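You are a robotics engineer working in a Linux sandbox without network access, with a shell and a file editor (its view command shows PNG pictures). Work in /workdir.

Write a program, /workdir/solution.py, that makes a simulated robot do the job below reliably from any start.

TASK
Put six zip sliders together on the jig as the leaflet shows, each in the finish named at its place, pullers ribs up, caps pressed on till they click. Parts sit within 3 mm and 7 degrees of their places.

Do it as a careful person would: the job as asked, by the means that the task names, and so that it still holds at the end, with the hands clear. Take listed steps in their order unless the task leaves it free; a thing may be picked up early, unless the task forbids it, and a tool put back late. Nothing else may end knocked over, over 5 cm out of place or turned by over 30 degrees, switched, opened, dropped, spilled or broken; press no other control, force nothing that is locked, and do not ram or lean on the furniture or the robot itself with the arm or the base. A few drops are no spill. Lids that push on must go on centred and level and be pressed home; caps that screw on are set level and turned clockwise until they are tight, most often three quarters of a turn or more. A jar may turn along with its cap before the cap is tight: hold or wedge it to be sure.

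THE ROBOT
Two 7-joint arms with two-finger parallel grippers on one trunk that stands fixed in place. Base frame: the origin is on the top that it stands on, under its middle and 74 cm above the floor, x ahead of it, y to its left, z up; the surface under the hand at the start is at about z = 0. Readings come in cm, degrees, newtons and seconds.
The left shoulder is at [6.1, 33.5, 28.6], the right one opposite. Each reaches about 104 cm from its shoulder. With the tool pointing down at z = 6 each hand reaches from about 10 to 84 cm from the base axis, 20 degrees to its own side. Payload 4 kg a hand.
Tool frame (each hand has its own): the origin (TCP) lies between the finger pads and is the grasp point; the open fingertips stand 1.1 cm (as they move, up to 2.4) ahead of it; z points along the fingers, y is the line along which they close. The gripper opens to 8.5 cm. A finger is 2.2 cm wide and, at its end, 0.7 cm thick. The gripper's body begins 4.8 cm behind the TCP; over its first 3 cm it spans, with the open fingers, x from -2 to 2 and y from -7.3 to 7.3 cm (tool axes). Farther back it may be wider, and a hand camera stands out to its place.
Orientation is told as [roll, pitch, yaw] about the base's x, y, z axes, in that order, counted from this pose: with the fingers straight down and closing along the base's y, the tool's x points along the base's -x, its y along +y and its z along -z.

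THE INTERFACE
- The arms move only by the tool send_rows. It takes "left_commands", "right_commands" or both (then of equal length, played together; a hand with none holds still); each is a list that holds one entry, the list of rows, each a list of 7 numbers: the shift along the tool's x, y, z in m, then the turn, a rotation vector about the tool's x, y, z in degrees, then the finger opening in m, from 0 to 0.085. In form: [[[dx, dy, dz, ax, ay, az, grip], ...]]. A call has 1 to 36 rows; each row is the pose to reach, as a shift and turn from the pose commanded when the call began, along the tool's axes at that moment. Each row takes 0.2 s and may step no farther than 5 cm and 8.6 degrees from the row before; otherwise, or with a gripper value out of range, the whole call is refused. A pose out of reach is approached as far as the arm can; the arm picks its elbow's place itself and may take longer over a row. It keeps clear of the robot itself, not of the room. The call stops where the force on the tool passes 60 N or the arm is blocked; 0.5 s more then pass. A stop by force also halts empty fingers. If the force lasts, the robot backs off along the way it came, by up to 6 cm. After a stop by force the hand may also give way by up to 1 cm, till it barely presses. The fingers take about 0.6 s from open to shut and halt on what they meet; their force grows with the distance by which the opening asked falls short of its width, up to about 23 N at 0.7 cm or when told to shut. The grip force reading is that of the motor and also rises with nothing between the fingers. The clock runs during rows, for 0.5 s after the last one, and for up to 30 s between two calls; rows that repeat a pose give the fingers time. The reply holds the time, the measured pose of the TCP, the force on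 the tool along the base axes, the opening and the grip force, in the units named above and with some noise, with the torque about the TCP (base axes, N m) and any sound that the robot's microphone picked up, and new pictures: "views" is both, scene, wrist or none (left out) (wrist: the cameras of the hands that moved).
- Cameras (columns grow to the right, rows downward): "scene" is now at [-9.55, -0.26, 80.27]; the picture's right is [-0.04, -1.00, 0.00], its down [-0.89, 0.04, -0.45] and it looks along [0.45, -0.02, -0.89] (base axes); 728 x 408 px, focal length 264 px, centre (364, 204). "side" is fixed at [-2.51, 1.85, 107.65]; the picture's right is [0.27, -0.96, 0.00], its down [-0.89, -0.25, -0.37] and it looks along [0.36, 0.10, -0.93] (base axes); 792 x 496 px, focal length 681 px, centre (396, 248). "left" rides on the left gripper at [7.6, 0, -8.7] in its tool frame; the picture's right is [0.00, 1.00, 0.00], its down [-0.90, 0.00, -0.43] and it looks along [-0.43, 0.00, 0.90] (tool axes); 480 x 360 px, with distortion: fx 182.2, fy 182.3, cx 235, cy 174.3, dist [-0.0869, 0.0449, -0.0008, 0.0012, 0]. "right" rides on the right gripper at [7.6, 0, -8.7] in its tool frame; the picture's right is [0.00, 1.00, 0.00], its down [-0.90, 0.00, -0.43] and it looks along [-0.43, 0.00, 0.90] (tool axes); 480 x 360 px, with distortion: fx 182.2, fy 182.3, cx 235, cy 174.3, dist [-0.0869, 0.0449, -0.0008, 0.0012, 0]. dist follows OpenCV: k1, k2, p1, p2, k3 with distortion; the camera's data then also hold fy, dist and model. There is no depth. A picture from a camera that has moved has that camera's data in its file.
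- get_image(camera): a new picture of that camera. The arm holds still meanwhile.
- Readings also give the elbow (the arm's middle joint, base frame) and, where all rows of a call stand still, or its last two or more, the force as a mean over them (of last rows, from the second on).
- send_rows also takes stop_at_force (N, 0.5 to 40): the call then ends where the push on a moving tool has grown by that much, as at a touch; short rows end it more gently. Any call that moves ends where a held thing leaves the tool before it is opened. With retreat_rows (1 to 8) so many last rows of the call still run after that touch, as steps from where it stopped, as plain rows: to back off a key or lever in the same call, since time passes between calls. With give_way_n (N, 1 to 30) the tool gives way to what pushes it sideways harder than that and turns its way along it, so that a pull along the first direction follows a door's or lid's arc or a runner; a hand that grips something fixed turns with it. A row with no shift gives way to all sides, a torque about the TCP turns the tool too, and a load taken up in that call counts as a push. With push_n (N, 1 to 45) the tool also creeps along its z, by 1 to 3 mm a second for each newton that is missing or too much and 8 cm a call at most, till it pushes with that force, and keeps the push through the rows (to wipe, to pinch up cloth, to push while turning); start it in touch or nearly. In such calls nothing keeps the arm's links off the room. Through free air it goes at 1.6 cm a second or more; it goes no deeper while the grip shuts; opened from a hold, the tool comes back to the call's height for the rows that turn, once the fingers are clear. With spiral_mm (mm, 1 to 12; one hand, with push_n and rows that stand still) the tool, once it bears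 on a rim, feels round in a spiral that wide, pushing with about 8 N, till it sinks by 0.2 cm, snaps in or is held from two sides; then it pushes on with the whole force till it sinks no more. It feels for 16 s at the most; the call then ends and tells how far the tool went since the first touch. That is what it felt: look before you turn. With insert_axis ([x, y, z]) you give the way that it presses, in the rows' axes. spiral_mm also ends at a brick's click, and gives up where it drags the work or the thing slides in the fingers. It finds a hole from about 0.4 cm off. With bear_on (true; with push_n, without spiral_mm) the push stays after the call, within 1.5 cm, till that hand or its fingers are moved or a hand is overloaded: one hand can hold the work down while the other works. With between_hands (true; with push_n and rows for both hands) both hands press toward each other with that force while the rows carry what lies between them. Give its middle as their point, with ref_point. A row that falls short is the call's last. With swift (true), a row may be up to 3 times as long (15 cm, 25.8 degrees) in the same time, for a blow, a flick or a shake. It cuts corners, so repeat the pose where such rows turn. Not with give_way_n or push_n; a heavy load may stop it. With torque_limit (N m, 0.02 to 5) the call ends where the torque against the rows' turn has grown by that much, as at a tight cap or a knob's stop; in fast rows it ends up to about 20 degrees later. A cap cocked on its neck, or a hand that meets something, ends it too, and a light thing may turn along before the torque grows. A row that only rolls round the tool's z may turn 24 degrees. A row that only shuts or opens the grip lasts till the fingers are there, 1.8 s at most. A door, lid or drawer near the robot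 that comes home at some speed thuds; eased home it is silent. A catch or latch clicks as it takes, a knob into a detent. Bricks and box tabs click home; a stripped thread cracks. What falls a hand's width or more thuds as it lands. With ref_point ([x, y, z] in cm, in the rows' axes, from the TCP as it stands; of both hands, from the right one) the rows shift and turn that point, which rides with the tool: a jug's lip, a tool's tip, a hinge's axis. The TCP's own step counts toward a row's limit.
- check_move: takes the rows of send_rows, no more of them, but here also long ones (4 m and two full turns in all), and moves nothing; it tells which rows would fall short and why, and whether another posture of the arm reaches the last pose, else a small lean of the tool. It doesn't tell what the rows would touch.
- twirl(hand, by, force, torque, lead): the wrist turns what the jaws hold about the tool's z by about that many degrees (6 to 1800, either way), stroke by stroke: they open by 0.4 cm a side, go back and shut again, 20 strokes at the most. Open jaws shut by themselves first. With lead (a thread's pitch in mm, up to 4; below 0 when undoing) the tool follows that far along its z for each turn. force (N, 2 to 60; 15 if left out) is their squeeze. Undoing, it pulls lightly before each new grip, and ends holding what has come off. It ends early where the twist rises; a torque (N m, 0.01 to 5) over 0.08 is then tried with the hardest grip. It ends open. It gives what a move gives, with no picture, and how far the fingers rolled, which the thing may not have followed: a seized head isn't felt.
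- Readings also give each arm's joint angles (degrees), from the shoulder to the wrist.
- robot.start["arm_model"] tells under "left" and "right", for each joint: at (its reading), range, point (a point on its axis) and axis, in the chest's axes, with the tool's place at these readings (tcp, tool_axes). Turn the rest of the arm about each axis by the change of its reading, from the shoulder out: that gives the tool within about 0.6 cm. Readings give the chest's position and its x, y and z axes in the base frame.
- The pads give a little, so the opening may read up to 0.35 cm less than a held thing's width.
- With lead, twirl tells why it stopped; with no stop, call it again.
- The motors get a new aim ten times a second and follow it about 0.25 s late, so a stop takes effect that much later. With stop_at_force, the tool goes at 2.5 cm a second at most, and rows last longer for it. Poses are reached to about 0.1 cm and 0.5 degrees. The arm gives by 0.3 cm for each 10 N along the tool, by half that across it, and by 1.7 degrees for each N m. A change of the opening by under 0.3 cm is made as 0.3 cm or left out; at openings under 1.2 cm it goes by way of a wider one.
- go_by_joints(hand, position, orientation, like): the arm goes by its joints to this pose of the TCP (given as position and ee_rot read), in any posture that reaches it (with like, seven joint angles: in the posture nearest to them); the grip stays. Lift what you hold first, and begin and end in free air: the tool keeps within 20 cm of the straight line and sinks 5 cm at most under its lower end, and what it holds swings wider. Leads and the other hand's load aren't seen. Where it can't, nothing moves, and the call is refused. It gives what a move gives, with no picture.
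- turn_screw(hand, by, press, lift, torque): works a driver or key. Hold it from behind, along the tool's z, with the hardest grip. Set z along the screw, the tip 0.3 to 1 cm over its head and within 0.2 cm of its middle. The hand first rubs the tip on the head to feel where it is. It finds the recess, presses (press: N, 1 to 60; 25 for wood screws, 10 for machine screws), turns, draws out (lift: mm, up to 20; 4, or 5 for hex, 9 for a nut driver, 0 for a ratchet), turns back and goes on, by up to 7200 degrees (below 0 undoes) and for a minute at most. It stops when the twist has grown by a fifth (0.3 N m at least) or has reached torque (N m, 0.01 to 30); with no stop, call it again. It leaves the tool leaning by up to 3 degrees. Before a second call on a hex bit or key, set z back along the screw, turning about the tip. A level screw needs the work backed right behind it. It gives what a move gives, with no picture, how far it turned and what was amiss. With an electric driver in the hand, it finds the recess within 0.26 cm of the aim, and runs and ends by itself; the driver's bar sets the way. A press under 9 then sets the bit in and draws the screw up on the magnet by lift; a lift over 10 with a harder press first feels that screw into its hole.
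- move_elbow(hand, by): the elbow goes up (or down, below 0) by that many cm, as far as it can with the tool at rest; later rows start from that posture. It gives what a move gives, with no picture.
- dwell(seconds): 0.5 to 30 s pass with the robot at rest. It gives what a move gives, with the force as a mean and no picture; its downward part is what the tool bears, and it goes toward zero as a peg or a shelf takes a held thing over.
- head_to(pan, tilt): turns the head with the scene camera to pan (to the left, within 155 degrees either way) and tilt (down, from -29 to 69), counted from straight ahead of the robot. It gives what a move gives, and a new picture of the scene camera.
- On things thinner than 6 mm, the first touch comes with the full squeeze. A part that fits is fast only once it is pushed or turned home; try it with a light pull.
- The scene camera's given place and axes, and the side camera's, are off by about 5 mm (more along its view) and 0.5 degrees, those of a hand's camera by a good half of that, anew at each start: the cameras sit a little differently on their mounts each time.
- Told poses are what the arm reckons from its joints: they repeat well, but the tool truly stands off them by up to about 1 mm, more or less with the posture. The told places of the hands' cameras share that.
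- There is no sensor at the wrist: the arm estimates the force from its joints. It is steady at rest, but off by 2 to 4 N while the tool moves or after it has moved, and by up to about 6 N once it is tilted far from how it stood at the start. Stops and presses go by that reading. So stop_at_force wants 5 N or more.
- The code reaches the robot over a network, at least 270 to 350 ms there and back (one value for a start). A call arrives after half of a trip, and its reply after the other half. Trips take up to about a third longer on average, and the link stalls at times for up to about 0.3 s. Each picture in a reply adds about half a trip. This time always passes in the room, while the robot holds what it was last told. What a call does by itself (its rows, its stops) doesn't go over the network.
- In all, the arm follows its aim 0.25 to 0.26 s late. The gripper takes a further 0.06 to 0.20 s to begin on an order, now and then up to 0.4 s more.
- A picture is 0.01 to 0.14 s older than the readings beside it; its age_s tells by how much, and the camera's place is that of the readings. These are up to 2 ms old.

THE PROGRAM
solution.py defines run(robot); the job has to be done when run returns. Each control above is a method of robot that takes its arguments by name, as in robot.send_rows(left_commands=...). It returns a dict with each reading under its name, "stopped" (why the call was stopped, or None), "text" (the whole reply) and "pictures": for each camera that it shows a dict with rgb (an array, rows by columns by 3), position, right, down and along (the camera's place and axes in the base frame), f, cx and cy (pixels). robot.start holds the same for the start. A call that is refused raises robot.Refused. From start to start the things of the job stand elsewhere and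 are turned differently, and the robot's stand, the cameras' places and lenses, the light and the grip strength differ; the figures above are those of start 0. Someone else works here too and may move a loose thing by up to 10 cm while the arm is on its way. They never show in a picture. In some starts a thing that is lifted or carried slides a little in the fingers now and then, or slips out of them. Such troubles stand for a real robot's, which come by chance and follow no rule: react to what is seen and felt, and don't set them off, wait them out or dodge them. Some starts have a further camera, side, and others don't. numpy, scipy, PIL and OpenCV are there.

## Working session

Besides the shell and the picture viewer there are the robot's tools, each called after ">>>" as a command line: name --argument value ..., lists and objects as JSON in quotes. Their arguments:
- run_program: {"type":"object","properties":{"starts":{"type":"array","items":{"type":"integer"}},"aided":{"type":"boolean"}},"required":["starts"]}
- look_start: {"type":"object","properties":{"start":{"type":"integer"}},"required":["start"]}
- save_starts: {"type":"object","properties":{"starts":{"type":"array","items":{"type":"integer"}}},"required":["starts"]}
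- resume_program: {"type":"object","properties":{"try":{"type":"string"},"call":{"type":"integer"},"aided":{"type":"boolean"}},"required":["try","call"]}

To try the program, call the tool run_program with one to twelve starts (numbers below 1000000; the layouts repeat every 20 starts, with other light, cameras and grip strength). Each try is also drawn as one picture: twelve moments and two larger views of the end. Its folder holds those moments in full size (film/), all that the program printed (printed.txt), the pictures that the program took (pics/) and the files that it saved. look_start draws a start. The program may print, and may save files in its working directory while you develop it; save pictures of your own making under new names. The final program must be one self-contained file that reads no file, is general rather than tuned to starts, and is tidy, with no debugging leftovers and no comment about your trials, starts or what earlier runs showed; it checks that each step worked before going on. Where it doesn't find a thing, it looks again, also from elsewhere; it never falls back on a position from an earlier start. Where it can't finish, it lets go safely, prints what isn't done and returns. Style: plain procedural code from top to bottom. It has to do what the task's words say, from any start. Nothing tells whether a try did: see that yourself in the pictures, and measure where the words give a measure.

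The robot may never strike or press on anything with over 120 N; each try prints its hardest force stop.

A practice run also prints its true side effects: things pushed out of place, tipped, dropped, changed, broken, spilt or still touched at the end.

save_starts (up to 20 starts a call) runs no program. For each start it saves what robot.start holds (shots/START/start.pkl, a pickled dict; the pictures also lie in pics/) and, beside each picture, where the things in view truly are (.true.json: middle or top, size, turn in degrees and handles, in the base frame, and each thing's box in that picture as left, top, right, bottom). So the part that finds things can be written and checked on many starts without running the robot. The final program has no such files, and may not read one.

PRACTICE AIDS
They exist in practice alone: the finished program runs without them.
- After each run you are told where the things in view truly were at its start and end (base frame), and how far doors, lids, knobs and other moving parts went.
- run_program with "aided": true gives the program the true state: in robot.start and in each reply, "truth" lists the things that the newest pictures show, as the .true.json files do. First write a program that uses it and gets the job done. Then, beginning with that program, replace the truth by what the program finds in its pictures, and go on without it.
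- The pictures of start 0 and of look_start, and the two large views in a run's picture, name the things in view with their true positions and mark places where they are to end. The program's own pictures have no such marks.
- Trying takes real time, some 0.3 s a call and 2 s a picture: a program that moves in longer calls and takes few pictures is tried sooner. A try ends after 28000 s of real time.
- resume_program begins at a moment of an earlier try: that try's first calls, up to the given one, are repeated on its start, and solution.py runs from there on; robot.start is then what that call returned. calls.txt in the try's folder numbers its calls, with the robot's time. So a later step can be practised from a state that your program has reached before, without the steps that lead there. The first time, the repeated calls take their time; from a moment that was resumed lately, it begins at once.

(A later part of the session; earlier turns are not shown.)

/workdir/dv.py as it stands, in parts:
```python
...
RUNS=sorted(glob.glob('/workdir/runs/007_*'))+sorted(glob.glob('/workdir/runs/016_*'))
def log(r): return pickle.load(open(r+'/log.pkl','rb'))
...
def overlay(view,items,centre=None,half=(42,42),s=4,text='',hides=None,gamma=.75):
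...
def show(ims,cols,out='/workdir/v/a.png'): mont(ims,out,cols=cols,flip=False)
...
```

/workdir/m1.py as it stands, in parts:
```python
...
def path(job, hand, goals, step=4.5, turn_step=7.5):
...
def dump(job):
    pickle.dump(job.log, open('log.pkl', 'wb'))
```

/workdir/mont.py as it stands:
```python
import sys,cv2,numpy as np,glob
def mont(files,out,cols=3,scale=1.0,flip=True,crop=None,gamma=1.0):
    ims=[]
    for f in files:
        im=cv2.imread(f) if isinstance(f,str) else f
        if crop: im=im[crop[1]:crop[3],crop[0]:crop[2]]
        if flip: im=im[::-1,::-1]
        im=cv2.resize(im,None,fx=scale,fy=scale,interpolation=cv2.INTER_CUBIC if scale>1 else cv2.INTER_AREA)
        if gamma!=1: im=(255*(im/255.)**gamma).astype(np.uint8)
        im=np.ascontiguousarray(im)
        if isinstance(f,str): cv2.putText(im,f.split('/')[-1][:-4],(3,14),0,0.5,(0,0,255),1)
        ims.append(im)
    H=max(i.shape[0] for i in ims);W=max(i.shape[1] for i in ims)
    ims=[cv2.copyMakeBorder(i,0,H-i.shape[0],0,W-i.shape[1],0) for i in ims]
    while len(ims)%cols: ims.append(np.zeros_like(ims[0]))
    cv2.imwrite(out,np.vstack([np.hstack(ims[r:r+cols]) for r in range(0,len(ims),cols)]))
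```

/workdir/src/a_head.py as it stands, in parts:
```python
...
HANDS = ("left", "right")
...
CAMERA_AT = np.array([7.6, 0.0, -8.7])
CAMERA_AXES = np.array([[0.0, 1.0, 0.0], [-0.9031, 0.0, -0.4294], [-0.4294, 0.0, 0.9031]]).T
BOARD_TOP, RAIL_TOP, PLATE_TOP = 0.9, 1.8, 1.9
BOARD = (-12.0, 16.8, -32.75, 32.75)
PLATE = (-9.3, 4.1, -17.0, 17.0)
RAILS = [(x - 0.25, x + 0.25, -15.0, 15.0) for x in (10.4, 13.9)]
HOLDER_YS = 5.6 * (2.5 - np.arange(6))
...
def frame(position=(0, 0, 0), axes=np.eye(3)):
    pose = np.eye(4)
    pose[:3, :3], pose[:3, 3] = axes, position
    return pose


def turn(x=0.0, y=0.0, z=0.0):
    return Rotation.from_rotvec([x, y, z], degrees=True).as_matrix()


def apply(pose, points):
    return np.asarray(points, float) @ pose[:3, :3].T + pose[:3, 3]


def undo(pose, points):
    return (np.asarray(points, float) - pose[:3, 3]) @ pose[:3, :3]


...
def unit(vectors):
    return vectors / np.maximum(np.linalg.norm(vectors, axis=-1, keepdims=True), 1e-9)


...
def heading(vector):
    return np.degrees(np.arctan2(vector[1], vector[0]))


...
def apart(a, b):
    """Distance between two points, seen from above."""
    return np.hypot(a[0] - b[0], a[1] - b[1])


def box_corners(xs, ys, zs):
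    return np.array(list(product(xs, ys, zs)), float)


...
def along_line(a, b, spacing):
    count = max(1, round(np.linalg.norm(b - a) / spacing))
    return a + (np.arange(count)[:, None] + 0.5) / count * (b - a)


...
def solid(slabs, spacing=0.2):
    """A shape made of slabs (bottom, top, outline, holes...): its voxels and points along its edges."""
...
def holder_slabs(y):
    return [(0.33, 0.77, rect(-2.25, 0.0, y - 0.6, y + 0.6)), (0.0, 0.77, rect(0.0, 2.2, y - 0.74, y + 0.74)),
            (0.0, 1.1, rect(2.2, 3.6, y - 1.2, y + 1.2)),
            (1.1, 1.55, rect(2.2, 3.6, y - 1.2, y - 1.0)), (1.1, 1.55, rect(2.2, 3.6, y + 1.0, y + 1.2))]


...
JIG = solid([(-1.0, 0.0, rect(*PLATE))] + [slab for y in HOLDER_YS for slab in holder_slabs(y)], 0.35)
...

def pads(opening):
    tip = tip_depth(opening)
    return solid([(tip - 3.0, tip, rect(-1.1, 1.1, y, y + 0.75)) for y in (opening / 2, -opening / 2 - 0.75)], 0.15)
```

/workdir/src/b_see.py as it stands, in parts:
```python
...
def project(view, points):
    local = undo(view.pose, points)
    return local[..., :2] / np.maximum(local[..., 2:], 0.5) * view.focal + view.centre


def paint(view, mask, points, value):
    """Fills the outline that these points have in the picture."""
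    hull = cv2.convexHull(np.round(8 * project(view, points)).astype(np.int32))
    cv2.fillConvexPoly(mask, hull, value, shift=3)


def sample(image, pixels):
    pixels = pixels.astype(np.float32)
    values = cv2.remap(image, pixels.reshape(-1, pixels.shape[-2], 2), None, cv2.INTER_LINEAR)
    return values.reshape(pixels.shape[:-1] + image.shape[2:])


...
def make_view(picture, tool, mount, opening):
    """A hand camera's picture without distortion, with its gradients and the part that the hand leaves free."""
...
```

View /workdir/v/a.png

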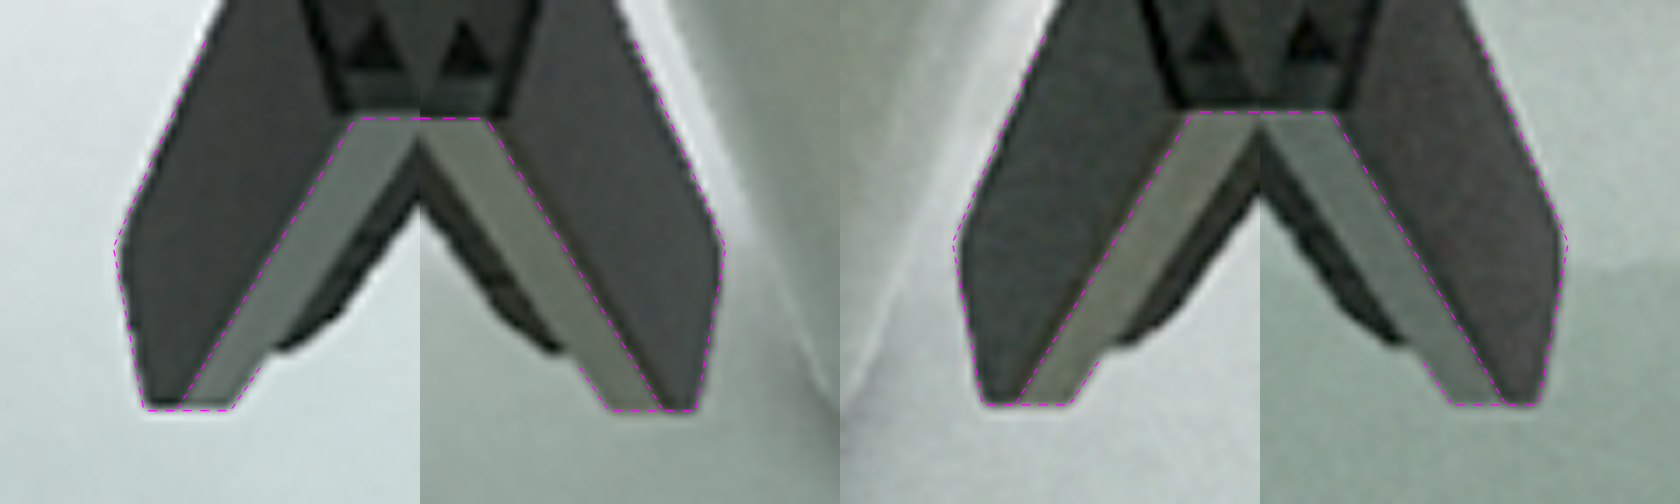

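```bash
cd /workdir && python3 - <<'EOF'
s=open('src/a_head.py').read()
s=s[:s.index("def pads(opening)")]+'''def open_pads():
    """The edges of the wide open finger pads that the hand's own camera sees."""
    paths = [[(-0.85, 4.26, -1.4), (-0.85, 4.26, 1.1), (1.09, 4.26, 1.1), (1.09, 5.07, 1.1), (1.09, 5.07, 0.4)],
             [(1.09, 4.56, 1.1), (1.09, 4.56, -2.39), (1.09, 5.07, -2.39)]]
    paths = [np.array(path) * (1, side, 1) - (0.24, 0, 0.04) for path in paths for side in (1, -1)]
    lines = [along_line(a, b, 0.15) for path in paths for a, b in zip(path, path[1:])]
    return SimpleNamespace(points=np.vstack(lines), tangents=np.vstack([np.gradient(line, axis=0) for line in lines]),
                           middle=np.zeros(3), low=np.zeros(3), filled=np.zeros((1, 1, 1), bool))
'''
s=s.replace('''[[(-0.85, 4.26, -1.4), (-0.85, 4.26, 1.1), (1.09, 4.26, 1.1), (1.09, 5.07, 1.1), (1.09, 5.07, 0.4)],
             [(1.09, 4.56, 1.1), (1.09, 4.56, -2.39), (1.09, 5.07, -2.39)]]''','''[[(-1.09, 4.26, -1.4), (-1.09, 4.26, 1.08), (0.85, 4.26, 1.08), (0.85, 5.07, 1.08), (0.85, 5.07, 0.4)],
             [(0.85, 4.56, 1.08), (0.85, 4.56, -2.41), (0.85, 5.07, -2.41)]]''').replace(" - (0.24, 0, 0.04) for"," for")
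open('src/a_head.py','w').write(s)
EOF
cat > src/c_find.py <<'EOF'


# ---------------------------------------------------------------- the camera, the jig and its labels

def find_mount(pictures):
    """Where a camera truly sits on its hand, from the open pads in its pictures."""
    views = [make_view(picture, np.eye(4), frame(CAMERA_AT, CAMERA_AXES), 8.5) for picture in pictures]
    for view in views:
        view.free[:] = 1
    fits = [fit(open_pads(), frame(start), views, (0.5, 0.5, 0.5, 0.01, 0.01, 0.01), nothing, (4, 2, 1.2, 0.8))
            for start in [(0, 0, 0), (0.3, 0, 0.2), (-0.3, 0, -0.2), (0, 0.3, 0), (0, -0.3, 0)]]
    return frame(CAMERA_AT - max(fits, key=lambda found: found.score).pose[:3, 3], CAMERA_AXES)


def grid(xs, ys, z):
    return np.stack(np.broadcast_arrays(xs[:, None], ys, z), axis=-1)


def overhead(views, images, masks, points):
    """The weighted mean of what the views show at these points, and the weight behind it."""
    total, weight = 0.0, 0.0
    for view, image, mask in zip(views, images, masks):
        pixels = project(view, points)
        sight = view.pose[:3, 3] - points
        share = (sample(mask, pixels) > 0.9) * (sight[..., 2] / np.linalg.norm(sight, axis=-1)) ** 3
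        total, weight = total + share * sample(image, pixels), weight + share
    return (total / np.maximum(weight, 1e-6)).astype(np.float32), weight


def find_jig(views):
    """The jig's pose, from its blue plate and its holders; None if it isn't seen."""
    points = grid(np.arange(8, 64, 0.2), np.arange(-55, 55, 0.2), PLATE_TOP)
    blues = [(-view.image[..., 2] > 0.22 * view.image[..., 0] + 3).astype(np.float32) for view in views]
    blue = overhead(views, blues, [view.free for view in views], points)[0] > 0.6
    outlines = cv2.findContours(blue.astype(np.uint8), cv2.RETR_EXTERNAL, cv2.CHAIN_APPROX_SIMPLE)[0]
    if not outlines:
        return None
    corners = cv2.boxPoints(cv2.minAreaRect(max(outlines, key=cv2.contourArea)))[:, ::-1] * 0.2 + points[0, 0, :2]
    short = min(corners[1] - corners[0], corners[2] - corners[1], key=np.linalg.norm)
    pose = frame((*corners.mean(0), PLATE_TOP), turn(z=heading(short * np.sign(short[0])))) @ frame((-np.mean(PLATE[:2]), 0, 0))
    views = [view for view in views if apart(view.pose[:3, 3], pose[:3, 3]) < 32]
    found = fit(JIG, pose, views, (1, 1, 0.05, 0.01, 0.01, 2), nothing)
    return found.pose if max(found.shares) > 0.4 else None


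def standard(patch):
    """Lettering cut to its bounds, at one size, with mean 0 and length 1."""
    rows, columns = np.flatnonzero(patch.mean(1) > 0.3 * patch.mean(1).max()), np.flatnonzero(patch.max(0) > 0.45 * patch.max())
    patch = cv2.resize(patch[rows[0]:rows[-1] + 1, columns[0]:columns[-1] + 1], (72, 16), interpolation=cv2.INTER_AREA)
    patch = cv2.GaussianBlur(patch, (0, 0), 1.0)
    return unit((patch - cv2.GaussianBlur(patch, (0, 0), 4.0)).ravel())


def read_label(jig, views, y):
    """The finish named in front of the holder at y."""
    points = apply(jig, grid(np.arange(-6.9, -9.2, -0.04), y + np.arange(2.7, -2.7, -0.04), 0.0))
    patch = overhead(views, [view.image[..., 0].copy() for view in views], [view.free for view in views], points)[0]
    seen = standard(np.maximum(patch - np.median(patch), 0))
    likeness = {}
    for word in ("gold", "silver", "black"):
        canvas = cv2.putText(np.zeros((90, 330), np.uint8), word.upper(), (10, 70), cv2.FONT_HERSHEY_SIMPLEX, 2.4, 255, 9)
        likeness[word] = seen @ standard(canvas.astype(np.float32))
    return likeness


# ---------------------------------------------------------------- the lie of the land

def level(jig, points, margin=0.0):
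    """Height of the table, the board or the plate at these points."""
    x, y, _ = np.moveaxis(undo(jig, points), -1, 0)
    height = np.zeros(x.shape)
    for (x0, x1, y0, y1), top in ((BOARD, BOARD_TOP), (PLATE, PLATE_TOP)):
        height[(x > x0 - margin) & (x < x1 + margin) & (y > y0 - margin) & (y < y1 + margin)] = top
    return height


def bare_ground(job, view):
    """Mask of the pixels where only flat ground or a loose part can be."""
    mask = view.free.copy()
    eye = undo(job.jig, view.pose[:3, 3])
    blocks = [box_corners((-2.5, 2.2), (y - 0.95, y + 0.95), (0, 0.9)) for y in HOLDER_YS]
    blocks += [box_corners((2.0, 3.8), (y - 1.4, y + 1.4), (0, 1.7)) for y in HOLDER_YS]
    blocks += [box_corners((x0 - 0.1, x1 + 0.1), (y0 - 0.2, y1 + 0.2), (-1, -0.1)) for x0, x1, y0, y1 in RAILS]
    blocks += [box_corners((PLATE[0], -7.2), PLATE[2:], [0]), box_corners((18.6, 40), (-22, 22), [-1.9])]
    for (x0, x1, y0, y1), zs in ((BOARD, (-1.9, -1)), (PLATE, (-1, 0))):
        blocks += [box_corners((x - 0.1, x + 0.1), (y0, y1), zs) for x, faces in ((x0, eye[0] < x0), (x1, eye[0] > x1)) if faces]
        blocks += [box_corners((x0, x1), (y - 0.1, y + 0.1), zs) for y, faces in ((y0, eye[1] < y0), (y1, eye[1] > y1)) if faces]
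    for block in blocks:
        paint(view, mask, apply(job.jig, block), 0)
    return mask


def oddness(view):
    """How much each pixel differs from the ground around it (0 to 1); shadows count for little."""
    near = np.log(cv2.GaussianBlur(view.rgb, (0, 0), 0.8) + np.float32(12))
    change = near - np.log(cv2.medianBlur(view.rgb, 35) + np.float32(12))
    light = change.mean(2)
    tint = np.linalg.norm(change - light[..., None], axis=2)
    return np.clip(np.hypot(tint / 0.22, np.maximum(light / 0.35, -light / 0.7)), 0, 1) ** 2


def odd_map(job, views):
    points = grid(np.arange(11.5, 60, 0.2), np.arange(-56, 56, 0.2), 0.0)
    points[..., 2] = level(job.jig, points, 0.3) + 0.7
    odd, weight = overhead(views, [oddness(view) for view in views], [bare_ground(job, view) for view in views], points)
    return points, odd * np.clip(weight / 0.3, 0, 1).astype(np.float32)
EOF
cat > t4.py <<'EOF'
from dv import *
J={};ims=[]
for r in RUNS:
    L=log(r); t=time.time()
    M={h:find_mount([e['cam'] for e in L if e['tag']=='survey' and e['hand']==h][:2]) for h in HANDS}
    V=[make_view(e['cam'],e['tool'],M[e['hand']],e['width']) for e in L if e['tag']=='survey']
    jig=find_jig(V)
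    W=[make_view(e['cam'],e['tool'],M[e['hand']],e['width']) for e in L if e['tag']=='jig']
    out=[]
    for ws in (W[:4],W[4:]):
        f=fit(JIG,jig,ws,(1,1,.5,.3,.3,2),nothing); out+=[f.pose[:3,3]-L[-1]['jig'][:3,3],Rotation.from_matrix(f.pose[:3,:3]).as_rotvec(degrees=True)]
    print(r[-7:],jig[:3,3]-L[-1]['jig'][:3,3],round(heading(jig[:,0]),2),*out,round(time.time()-t,1))
    J[r]=(M,jig)
    lab=[read_label(jig,[V[2],V[6]],y) for y in HOLDER_YS]
    print('    ',[(max(l,key=l.get),round(float(np.diff(sorted(l.values()))[-1]),2)) for l in lab])
pickle.dump(J,open('jigs.pkl','wb'))
show([overlay(W[k],[(JIG,f.pose)],half=(200,90),s=3) for k in (4,7)],1)
EOF
python3 t4.py
```

```text
_start1 [0.3  0.08 0.09] 0.26 [0.27 0.03 0.01] [-0.16 -0.23  0.22] [ 0.28  0.05 -0.01] [ 0.14 -0.37  0.17] 6.4
     [('gold', 0.44), ('black', 0.15), ('silver', 0.05), ('black', 0.16), ('silver', 0.02), ('gold', 0.22)]
_start9 [ 0.38  0.1  -0.02] 0.03 [ 0.27  0.04 -0.  ] [ 0.02 -0.63  0.25] [0.3  0.04 0.  ] [ 0.02 -0.54  0.01] 5.9
     [('gold', 0.45), ('black', 0.17), ('silver', 0.06), ('black', 0.18), ('silver', 0.12), ('gold', 0.48)]Traceback (most recent call last):
  File "/workdir/t4.py", line 11, in <module>
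    f=fit(JIG,jig,ws,(1,1,.5,.3,.3,2),nothing); out+=[f.pose[:3,3]-L[-1]['jig'][:3,3],Rotation.from_matrix(f.pose[:3,:3]).as_rotvec(degrees=True)]
  File "/workdir/src/b_see.py", line 104, in fit
    sights = [(view, in_sight(shape, pose, view, hides)) for view in views]
                     ~~~~~~~~^^^^^^^^^^^^^^^^^^^^^^^^^^
  File "/workdir/src/b_see.py", line 56, in in_sight
    points, eye = apply(pose, shape.points), view.pose[:3, 3]
                  ~~~~~^^^^^^^^^^^^^^^^^^^^
  File "/workdir/src/a_head.py", line 41, in apply
    return np.asarray(points, float) @ pose[:3, :3].T + pose[:3, 3]
                                       ~~~~^^^^^^^^
TypeError: 'NoneType' object is not subscriptable
```

View /workdir/v/a.png

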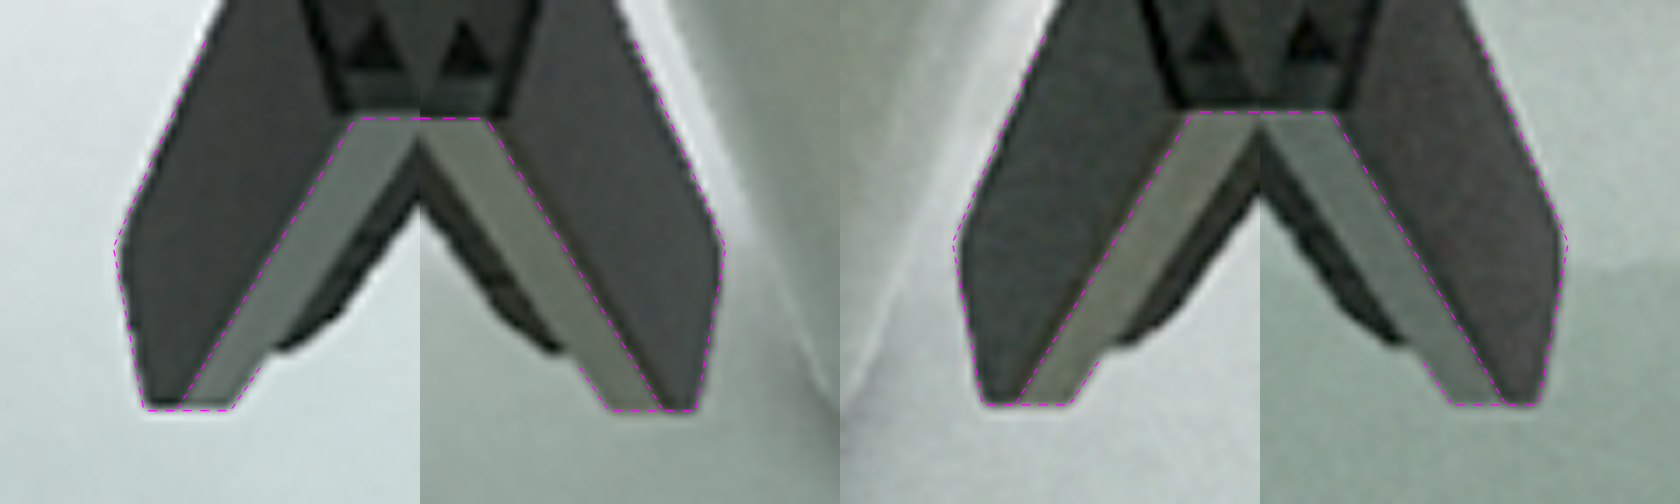

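```bash
cd /workdir && cat > t5.py <<'EOF'
from dv import *
H=solid([slab for y in HOLDER_YS for slab in holder_slabs(y)], 0.25)
def line(a,b):
    l=along_line(np.array(a,float),np.array(b,float),.4)
    return SimpleNamespace(points=l,tangents=np.gradient(l,axis=0),middle=l.mean(0),low=np.zeros(3),filled=np.zeros((1,1,1),bool))
MM={}
for r in RUNS:
    L=log(r)
    M={h:find_mount([e['cam'] for e in L if e['tag']=='survey' and e['hand']==h][:2]) for h in HANDS}; MM[r]=M
    W=[make_view(e['cam'],e['tool'],M[e['hand']],e['width']) for e in L if e['tag']=='jig']
    out=[]
    for ws in (W[:4],W[4:]):
        f=fit(H,L[-1]['jig'],ws,(1,1,.5,.01,.01,2),nothing); out+=[f.pose[:3,3]-L[-1]['jig'][:3,3],round(heading(f.pose[:,0]),2),np.mean(f.shares).round(2)]
    print(r[-7:],*out)
    if r.endswith('start9'): ims=[overlay(W[k],[(JIG,f.pose)],half=(200,75),s=4) for k in (4,7)]
pickle.dump(MM,open('mounts.pkl','wb'))
show(ims,1)
EOF
python3 t5.py
```

```text
_start1 [-0.03  0.01 -0.03] 0.16 0.47 [-0.02  0.07 -0.05] 0.24 0.42
_start9 [-0.03  0.05 -0.03] 0.28 0.5 [-0.    0.05 -0.03] 0.04 0.48
start20 [ 0.04 -0.03 -0.01] -0.04 0.46 [-0.05 -0.02 -0.03] -0.23 0.49
start23 [-0.02  0.22 -0.11] -0.08 0.46 [ 0.03 -0.01 -0.03] -0.1 0.47
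start25 [-0.06  0.01 -0.02] -0.04 0.52 [-0.4  -0.17 -0.52] 0.12 0.48
start27 [-0.08  0.1  -0.07] 0.16 0.46 [-0.07  0.04 -0.08] 0.07 0.44
start32 [-0.05  0.02 -0.01] -0.09 0.42 [-0.04  0.02 -0.02] -0.18 0.46
start35 [-0.05  0.09 -0.06] 0.1 0.48 [-0.05  0.19  0.  ] -0.05 0.46
start37 [-0.01  0.02 -0.04] 0.03 0.44 [-0.01  0.09 -0.04] 0.03 0.43
start39 [ 0.02  0.03 -0.06] 0.22 0.44 [ 0.04 -0.06 -0.04] -0.01 0.5
```

View /workdir/v/a.png

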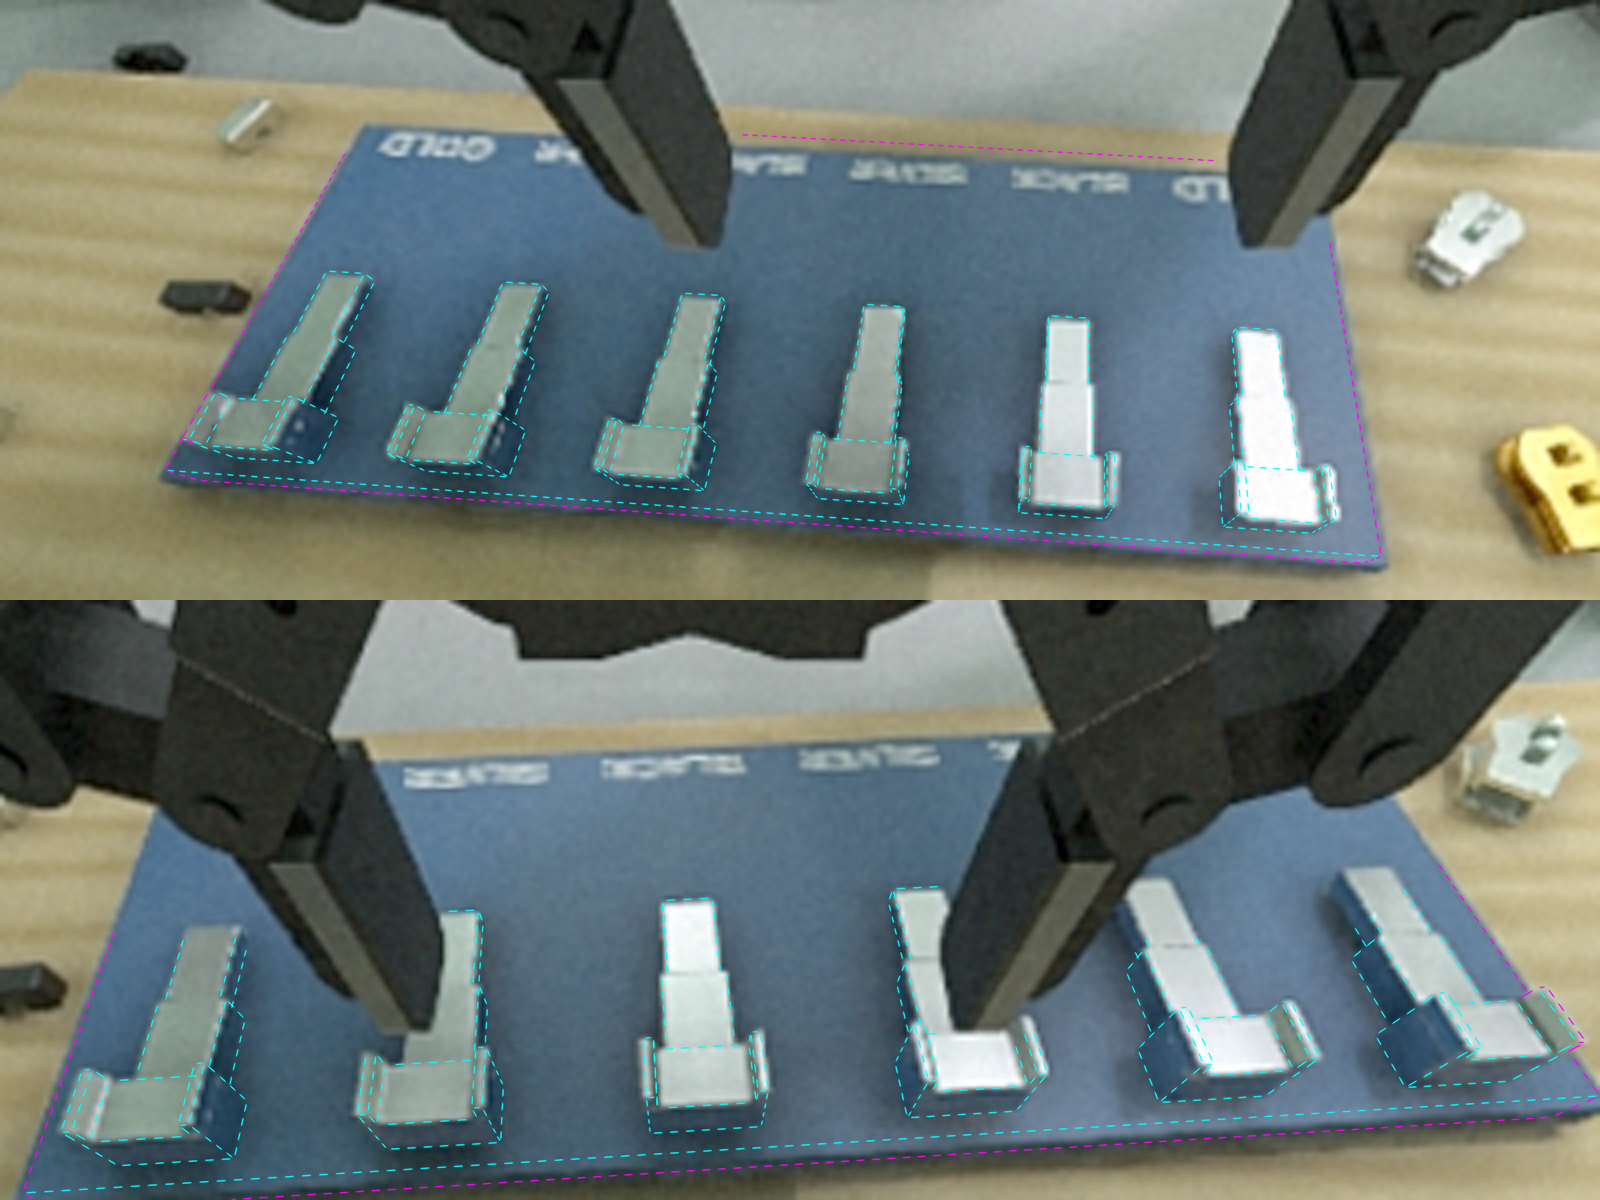

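```bash
cd /workdir && ls && cat src/a_head.py
```

```text
__pycache__
cal_body.py
cal_jig.py
cal_post.py
cal_pul.py
dev.py
dev2.py
dv.py
e0.py
e1.py
e10.py
e11.py
e12.py
e2.py
e3.py
e4.py
e5.py
e6.py
e7.py
e8.py
e9.py
geo.py
jigfit.pkl
lib0.py
lv.py
m1.py
m2.py
mont.py
mounts.pkl
pics
runs
shots
solution.py
src
start0
t1.py
t2.py
t3.py
t4.py
t5.py
truth.py
v
"""Puts six zip sliders together on the jig, in the order that the leaflet shows.

Lengths are in cm and angles in degrees. A pose is a 4 x 4 matrix in the base frame.
The jig's frame lies on its plate, at the holders' stops, with x along the holders.
A part's frame lies on its underside, with x the way it points on the jig.
"""
from itertools import product
from types import SimpleNamespace

import cv2
import numpy as np
from scipy.spatial.transform import Rotation

HANDS = ("left", "right")
DOWN = np.diag([-1.0, 1.0, -1.0])
CAMERA_AT = np.array([7.6, 0.0, -8.7])
CAMERA_AXES = np.array([[0.0, 1.0, 0.0], [-0.9031, 0.0, -0.4294], [-0.4294, 0.0, 0.9031]]).T

BOARD_TOP, RAIL_TOP, PLATE_TOP = 0.9, 1.8, 1.9
BOARD = (-12.0, 16.8, -32.75, 32.75)
PLATE = (-9.3, 4.1, -17.0, 17.0)
RAILS = [(x - 0.25, x + 0.25, -15.0, 15.0) for x in (10.4, 13.9)]
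HOLDER_YS = 5.6 * (2.5 - np.arange(6))
SEAT = {"body": (-1.7, 0.0, 0.0), "puller": (0.925, 0.0, 1.1), "cap": (-1.94, 0.0, 1.1)}
CELL = 0.05


# ---------------------------------------------------------------- geometry

def frame(position=(0, 0, 0), axes=np.eye(3)):
    pose = np.eye(4)
    pose[:3, :3], pose[:3, 3] = axes, position
    return pose


def turn(x=0.0, y=0.0, z=0.0):
    return Rotation.from_rotvec([x, y, z], degrees=True).as_matrix()


def apply(pose, points):
    return np.asarray(points, float) @ pose[:3, :3].T + pose[:3, 3]


def undo(pose, points):
    return (np.asarray(points, float) - pose[:3, 3]) @ pose[:3, :3]


def shifted(pose, x=0.0, y=0.0, z=0.0):
    return frame((x, y, z)) @ pose


def unit(vectors):
    return vectors / np.maximum(np.linalg.norm(vectors, axis=-1, keepdims=True), 1e-9)


def wrap(angle):
    return (angle + 180.0) % 360.0 - 180.0


def heading(vector):
    return np.degrees(np.arctan2(vector[1], vector[0]))


def angle_between(a, b):
    return np.degrees(np.arccos(np.clip(np.dot(unit(np.asarray(a)), unit(np.asarray(b))), -1, 1)))


def apart(a, b):
    """Distance between two points, seen from above."""
    return np.hypot(a[0] - b[0], a[1] - b[1])


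def box_corners(xs, ys, zs):
    return np.array(list(product(xs, ys, zs)), float)


# ---------------------------------------------------------------- shapes

def rect(x0, x1, y0, y1):
    return np.array([(x0, y0), (x1, y0), (x1, y1), (x0, y1)], float)


def mirrored(half):
    half = np.array(half, float)
    return np.vstack([half * (1, -1), half[::-1]])


def along_line(a, b, spacing):
    count = max(1, round(np.linalg.norm(b - a) / spacing))
    return a + (np.arange(count)[:, None] + 0.5) / count * (b - a)


def inside(shape, points):
    cells = np.clip(((points - shape.low) / CELL).astype(int), 0, np.array(shape.filled.shape) - 1)
    return shape.filled[cells[..., 0], cells[..., 1], cells[..., 2]]


def solid(slabs, spacing=0.2):
    """A shape made of slabs (bottom, top, outline, holes...): its voxels and points along its edges."""
    corners = np.array([(x, y, z) for z0, z1, outline, *_ in slabs for x, y in outline for z in (z0, z1)])
    low, high = corners.min(0), corners.max(0)
    shape = SimpleNamespace(low=low - 4 * CELL, middle=(low + high) / 2, size=high - low, corners=corners)
    shape.filled = np.zeros(np.ceil(shape.size / CELL + 8).astype(int), bool)
    edges = []
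    for z0, z1, *rings in slabs:
        layer = np.zeros(4 * np.array(shape.filled.shape[:2]), np.uint8)
        cv2.fillPoly(layer, [np.round((ring - shape.low[:2])[:, ::-1] / CELL * 4).astype(np.int32) for ring in rings], 1)
        first, last = np.round((np.array([z0, z1]) - shape.low[2]) / CELL).astype(int)
        shape.filled[layer[2::4, 2::4] > 0, first:last] = True
        for ring in rings:
            for before, a, b in zip(np.roll(ring, 1, 0), ring, np.roll(ring, -1, 0)):
                edges += [(np.append(a, z), np.append(b, z)) for z in (z0, z1)]
                if angle_between(a - before, b - a) > 60:
                    edges.append((np.append(a, z0), np.append(a, z1)))
    points, tangents = [], []
    for a, b in edges:
        line, tangent = along_line(a, b, spacing), unit(b - a)
        across = np.array([1.0, 0, 0]) if tangent[2] else np.cross(tangent, (0, 0, 1))
        around = [0.06 * (i * across + j * np.cross(tangent, across)) for i, j in product((-1, 1), repeat=2)]
        real = inside(shape, line[:, None] + around).sum(1) % 2 == 1
        points += list(line[real])
        tangents += [(b - a) / len(line)] * real.sum()
    shape.points, shape.tangents = np.array(points), np.array(tangents)
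    return shape


def holder_slabs(y):
    return [(0.33, 0.77, rect(-2.25, 0.0, y - 0.6, y + 0.6)), (0.0, 0.77, rect(0.0, 2.2, y - 0.74, y + 0.74)),
            (0.0, 1.1, rect(2.2, 3.6, y - 1.2, y + 1.2)),
            (1.1, 1.55, rect(2.2, 3.6, y - 1.2, y - 1.0)), (1.1, 1.55, rect(2.2, 3.6, y + 1.0, y + 1.2))]


BODY_OUTLINE = mirrored([(-1.7, 0.68), (-1.3, 1.04), (-0.9, 1.17), (-0.5, 1.12), (-0.1, 1.0), (0.3, 0.87), (1.7, 0.86)])
PULLER_OUTLINE = mirrored([(-3.0, 0.85), (2.4, 0.85), (2.75, 0.77), (3.0, 0.46)])
PULLER_WINDOW = rect(-2.73, -1.6, -0.595, 0.595)
CAP_OUTLINE = rect(-1.03, 1.03, -0.44, 0.44)
SHAPES = {
    "body": solid([(0.0, 0.27, BODY_OUTLINE), (0.84, 1.1, BODY_OUTLINE), (0.27, 0.84, rect(-1.62, -0.7, -0.31, 0.31)),
                   (0.27, 0.84, rect(0.31, 1.7, 0.72, 0.86)), (0.27, 0.84, rect(0.31, 1.7, -0.86, -0.72)),
                   (1.1, 1.6, rect(-1.08, -0.56, -0.245, 0.245)), (1.1, 1.6, rect(0.085, 0.605, -0.245, 0.245))]),
    "puller": solid([(0.0, 0.28, PULLER_OUTLINE, PULLER_WINDOW, rect(2.33, 2.56, -0.34, 0.34))]),
    "cap": solid([(0.65, 0.83, CAP_OUTLINE), (0.41, 0.65, CAP_OUTLINE, rect(-0.86, 0.86, -0.27, 0.27))]
                 + [(0.0, 0.41, rect(*xs, *ys)) for xs in ((-1.03, -0.31), (0.31, 1.03)) for ys in ((-0.44, -0.27), (0.27, 0.44))]
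                 + [(0.0, 0.41, rect(*xs, -0.3, 0.3)) for xs in ((-1.03, -0.86), (0.86, 1.03))], 0.15),
}
JIG = solid([(-1.0, 0.0, rect(*PLATE))] + [slab for y in HOLDER_YS for slab in holder_slabs(y)], 0.35)


def tip_depth(opening):
    """How far the fingertips stand ahead of the TCP."""
    return np.sqrt(5.7 ** 2 - (opening / 2 - 0.63) ** 2) - 3.285


def open_pads():
    """The edges of the wide open finger pads that the hand's own camera sees."""
    paths = [[(-1.09, 4.26, -1.4), (-1.09, 4.26, 1.08), (0.85, 4.26, 1.08), (0.85, 5.07, 1.08), (0.85, 5.07, 0.4)],
             [(0.85, 4.56, 1.08), (0.85, 4.56, -2.41), (0.85, 5.07, -2.41)]]
    paths = [np.array(path) * (1, side, 1) for path in paths for side in (1, -1)]
    lines = [along_line(a, b, 0.15) for path in paths for a, b in zip(path, path[1:])]
    return SimpleNamespace(points=np.vstack(lines), tangents=np.vstack([np.gradient(line, axis=0) for line in lines]),
                           middle=np.zeros(3), low=np.zeros(3), filled=np.zeros((1, 1, 1), bool))
```

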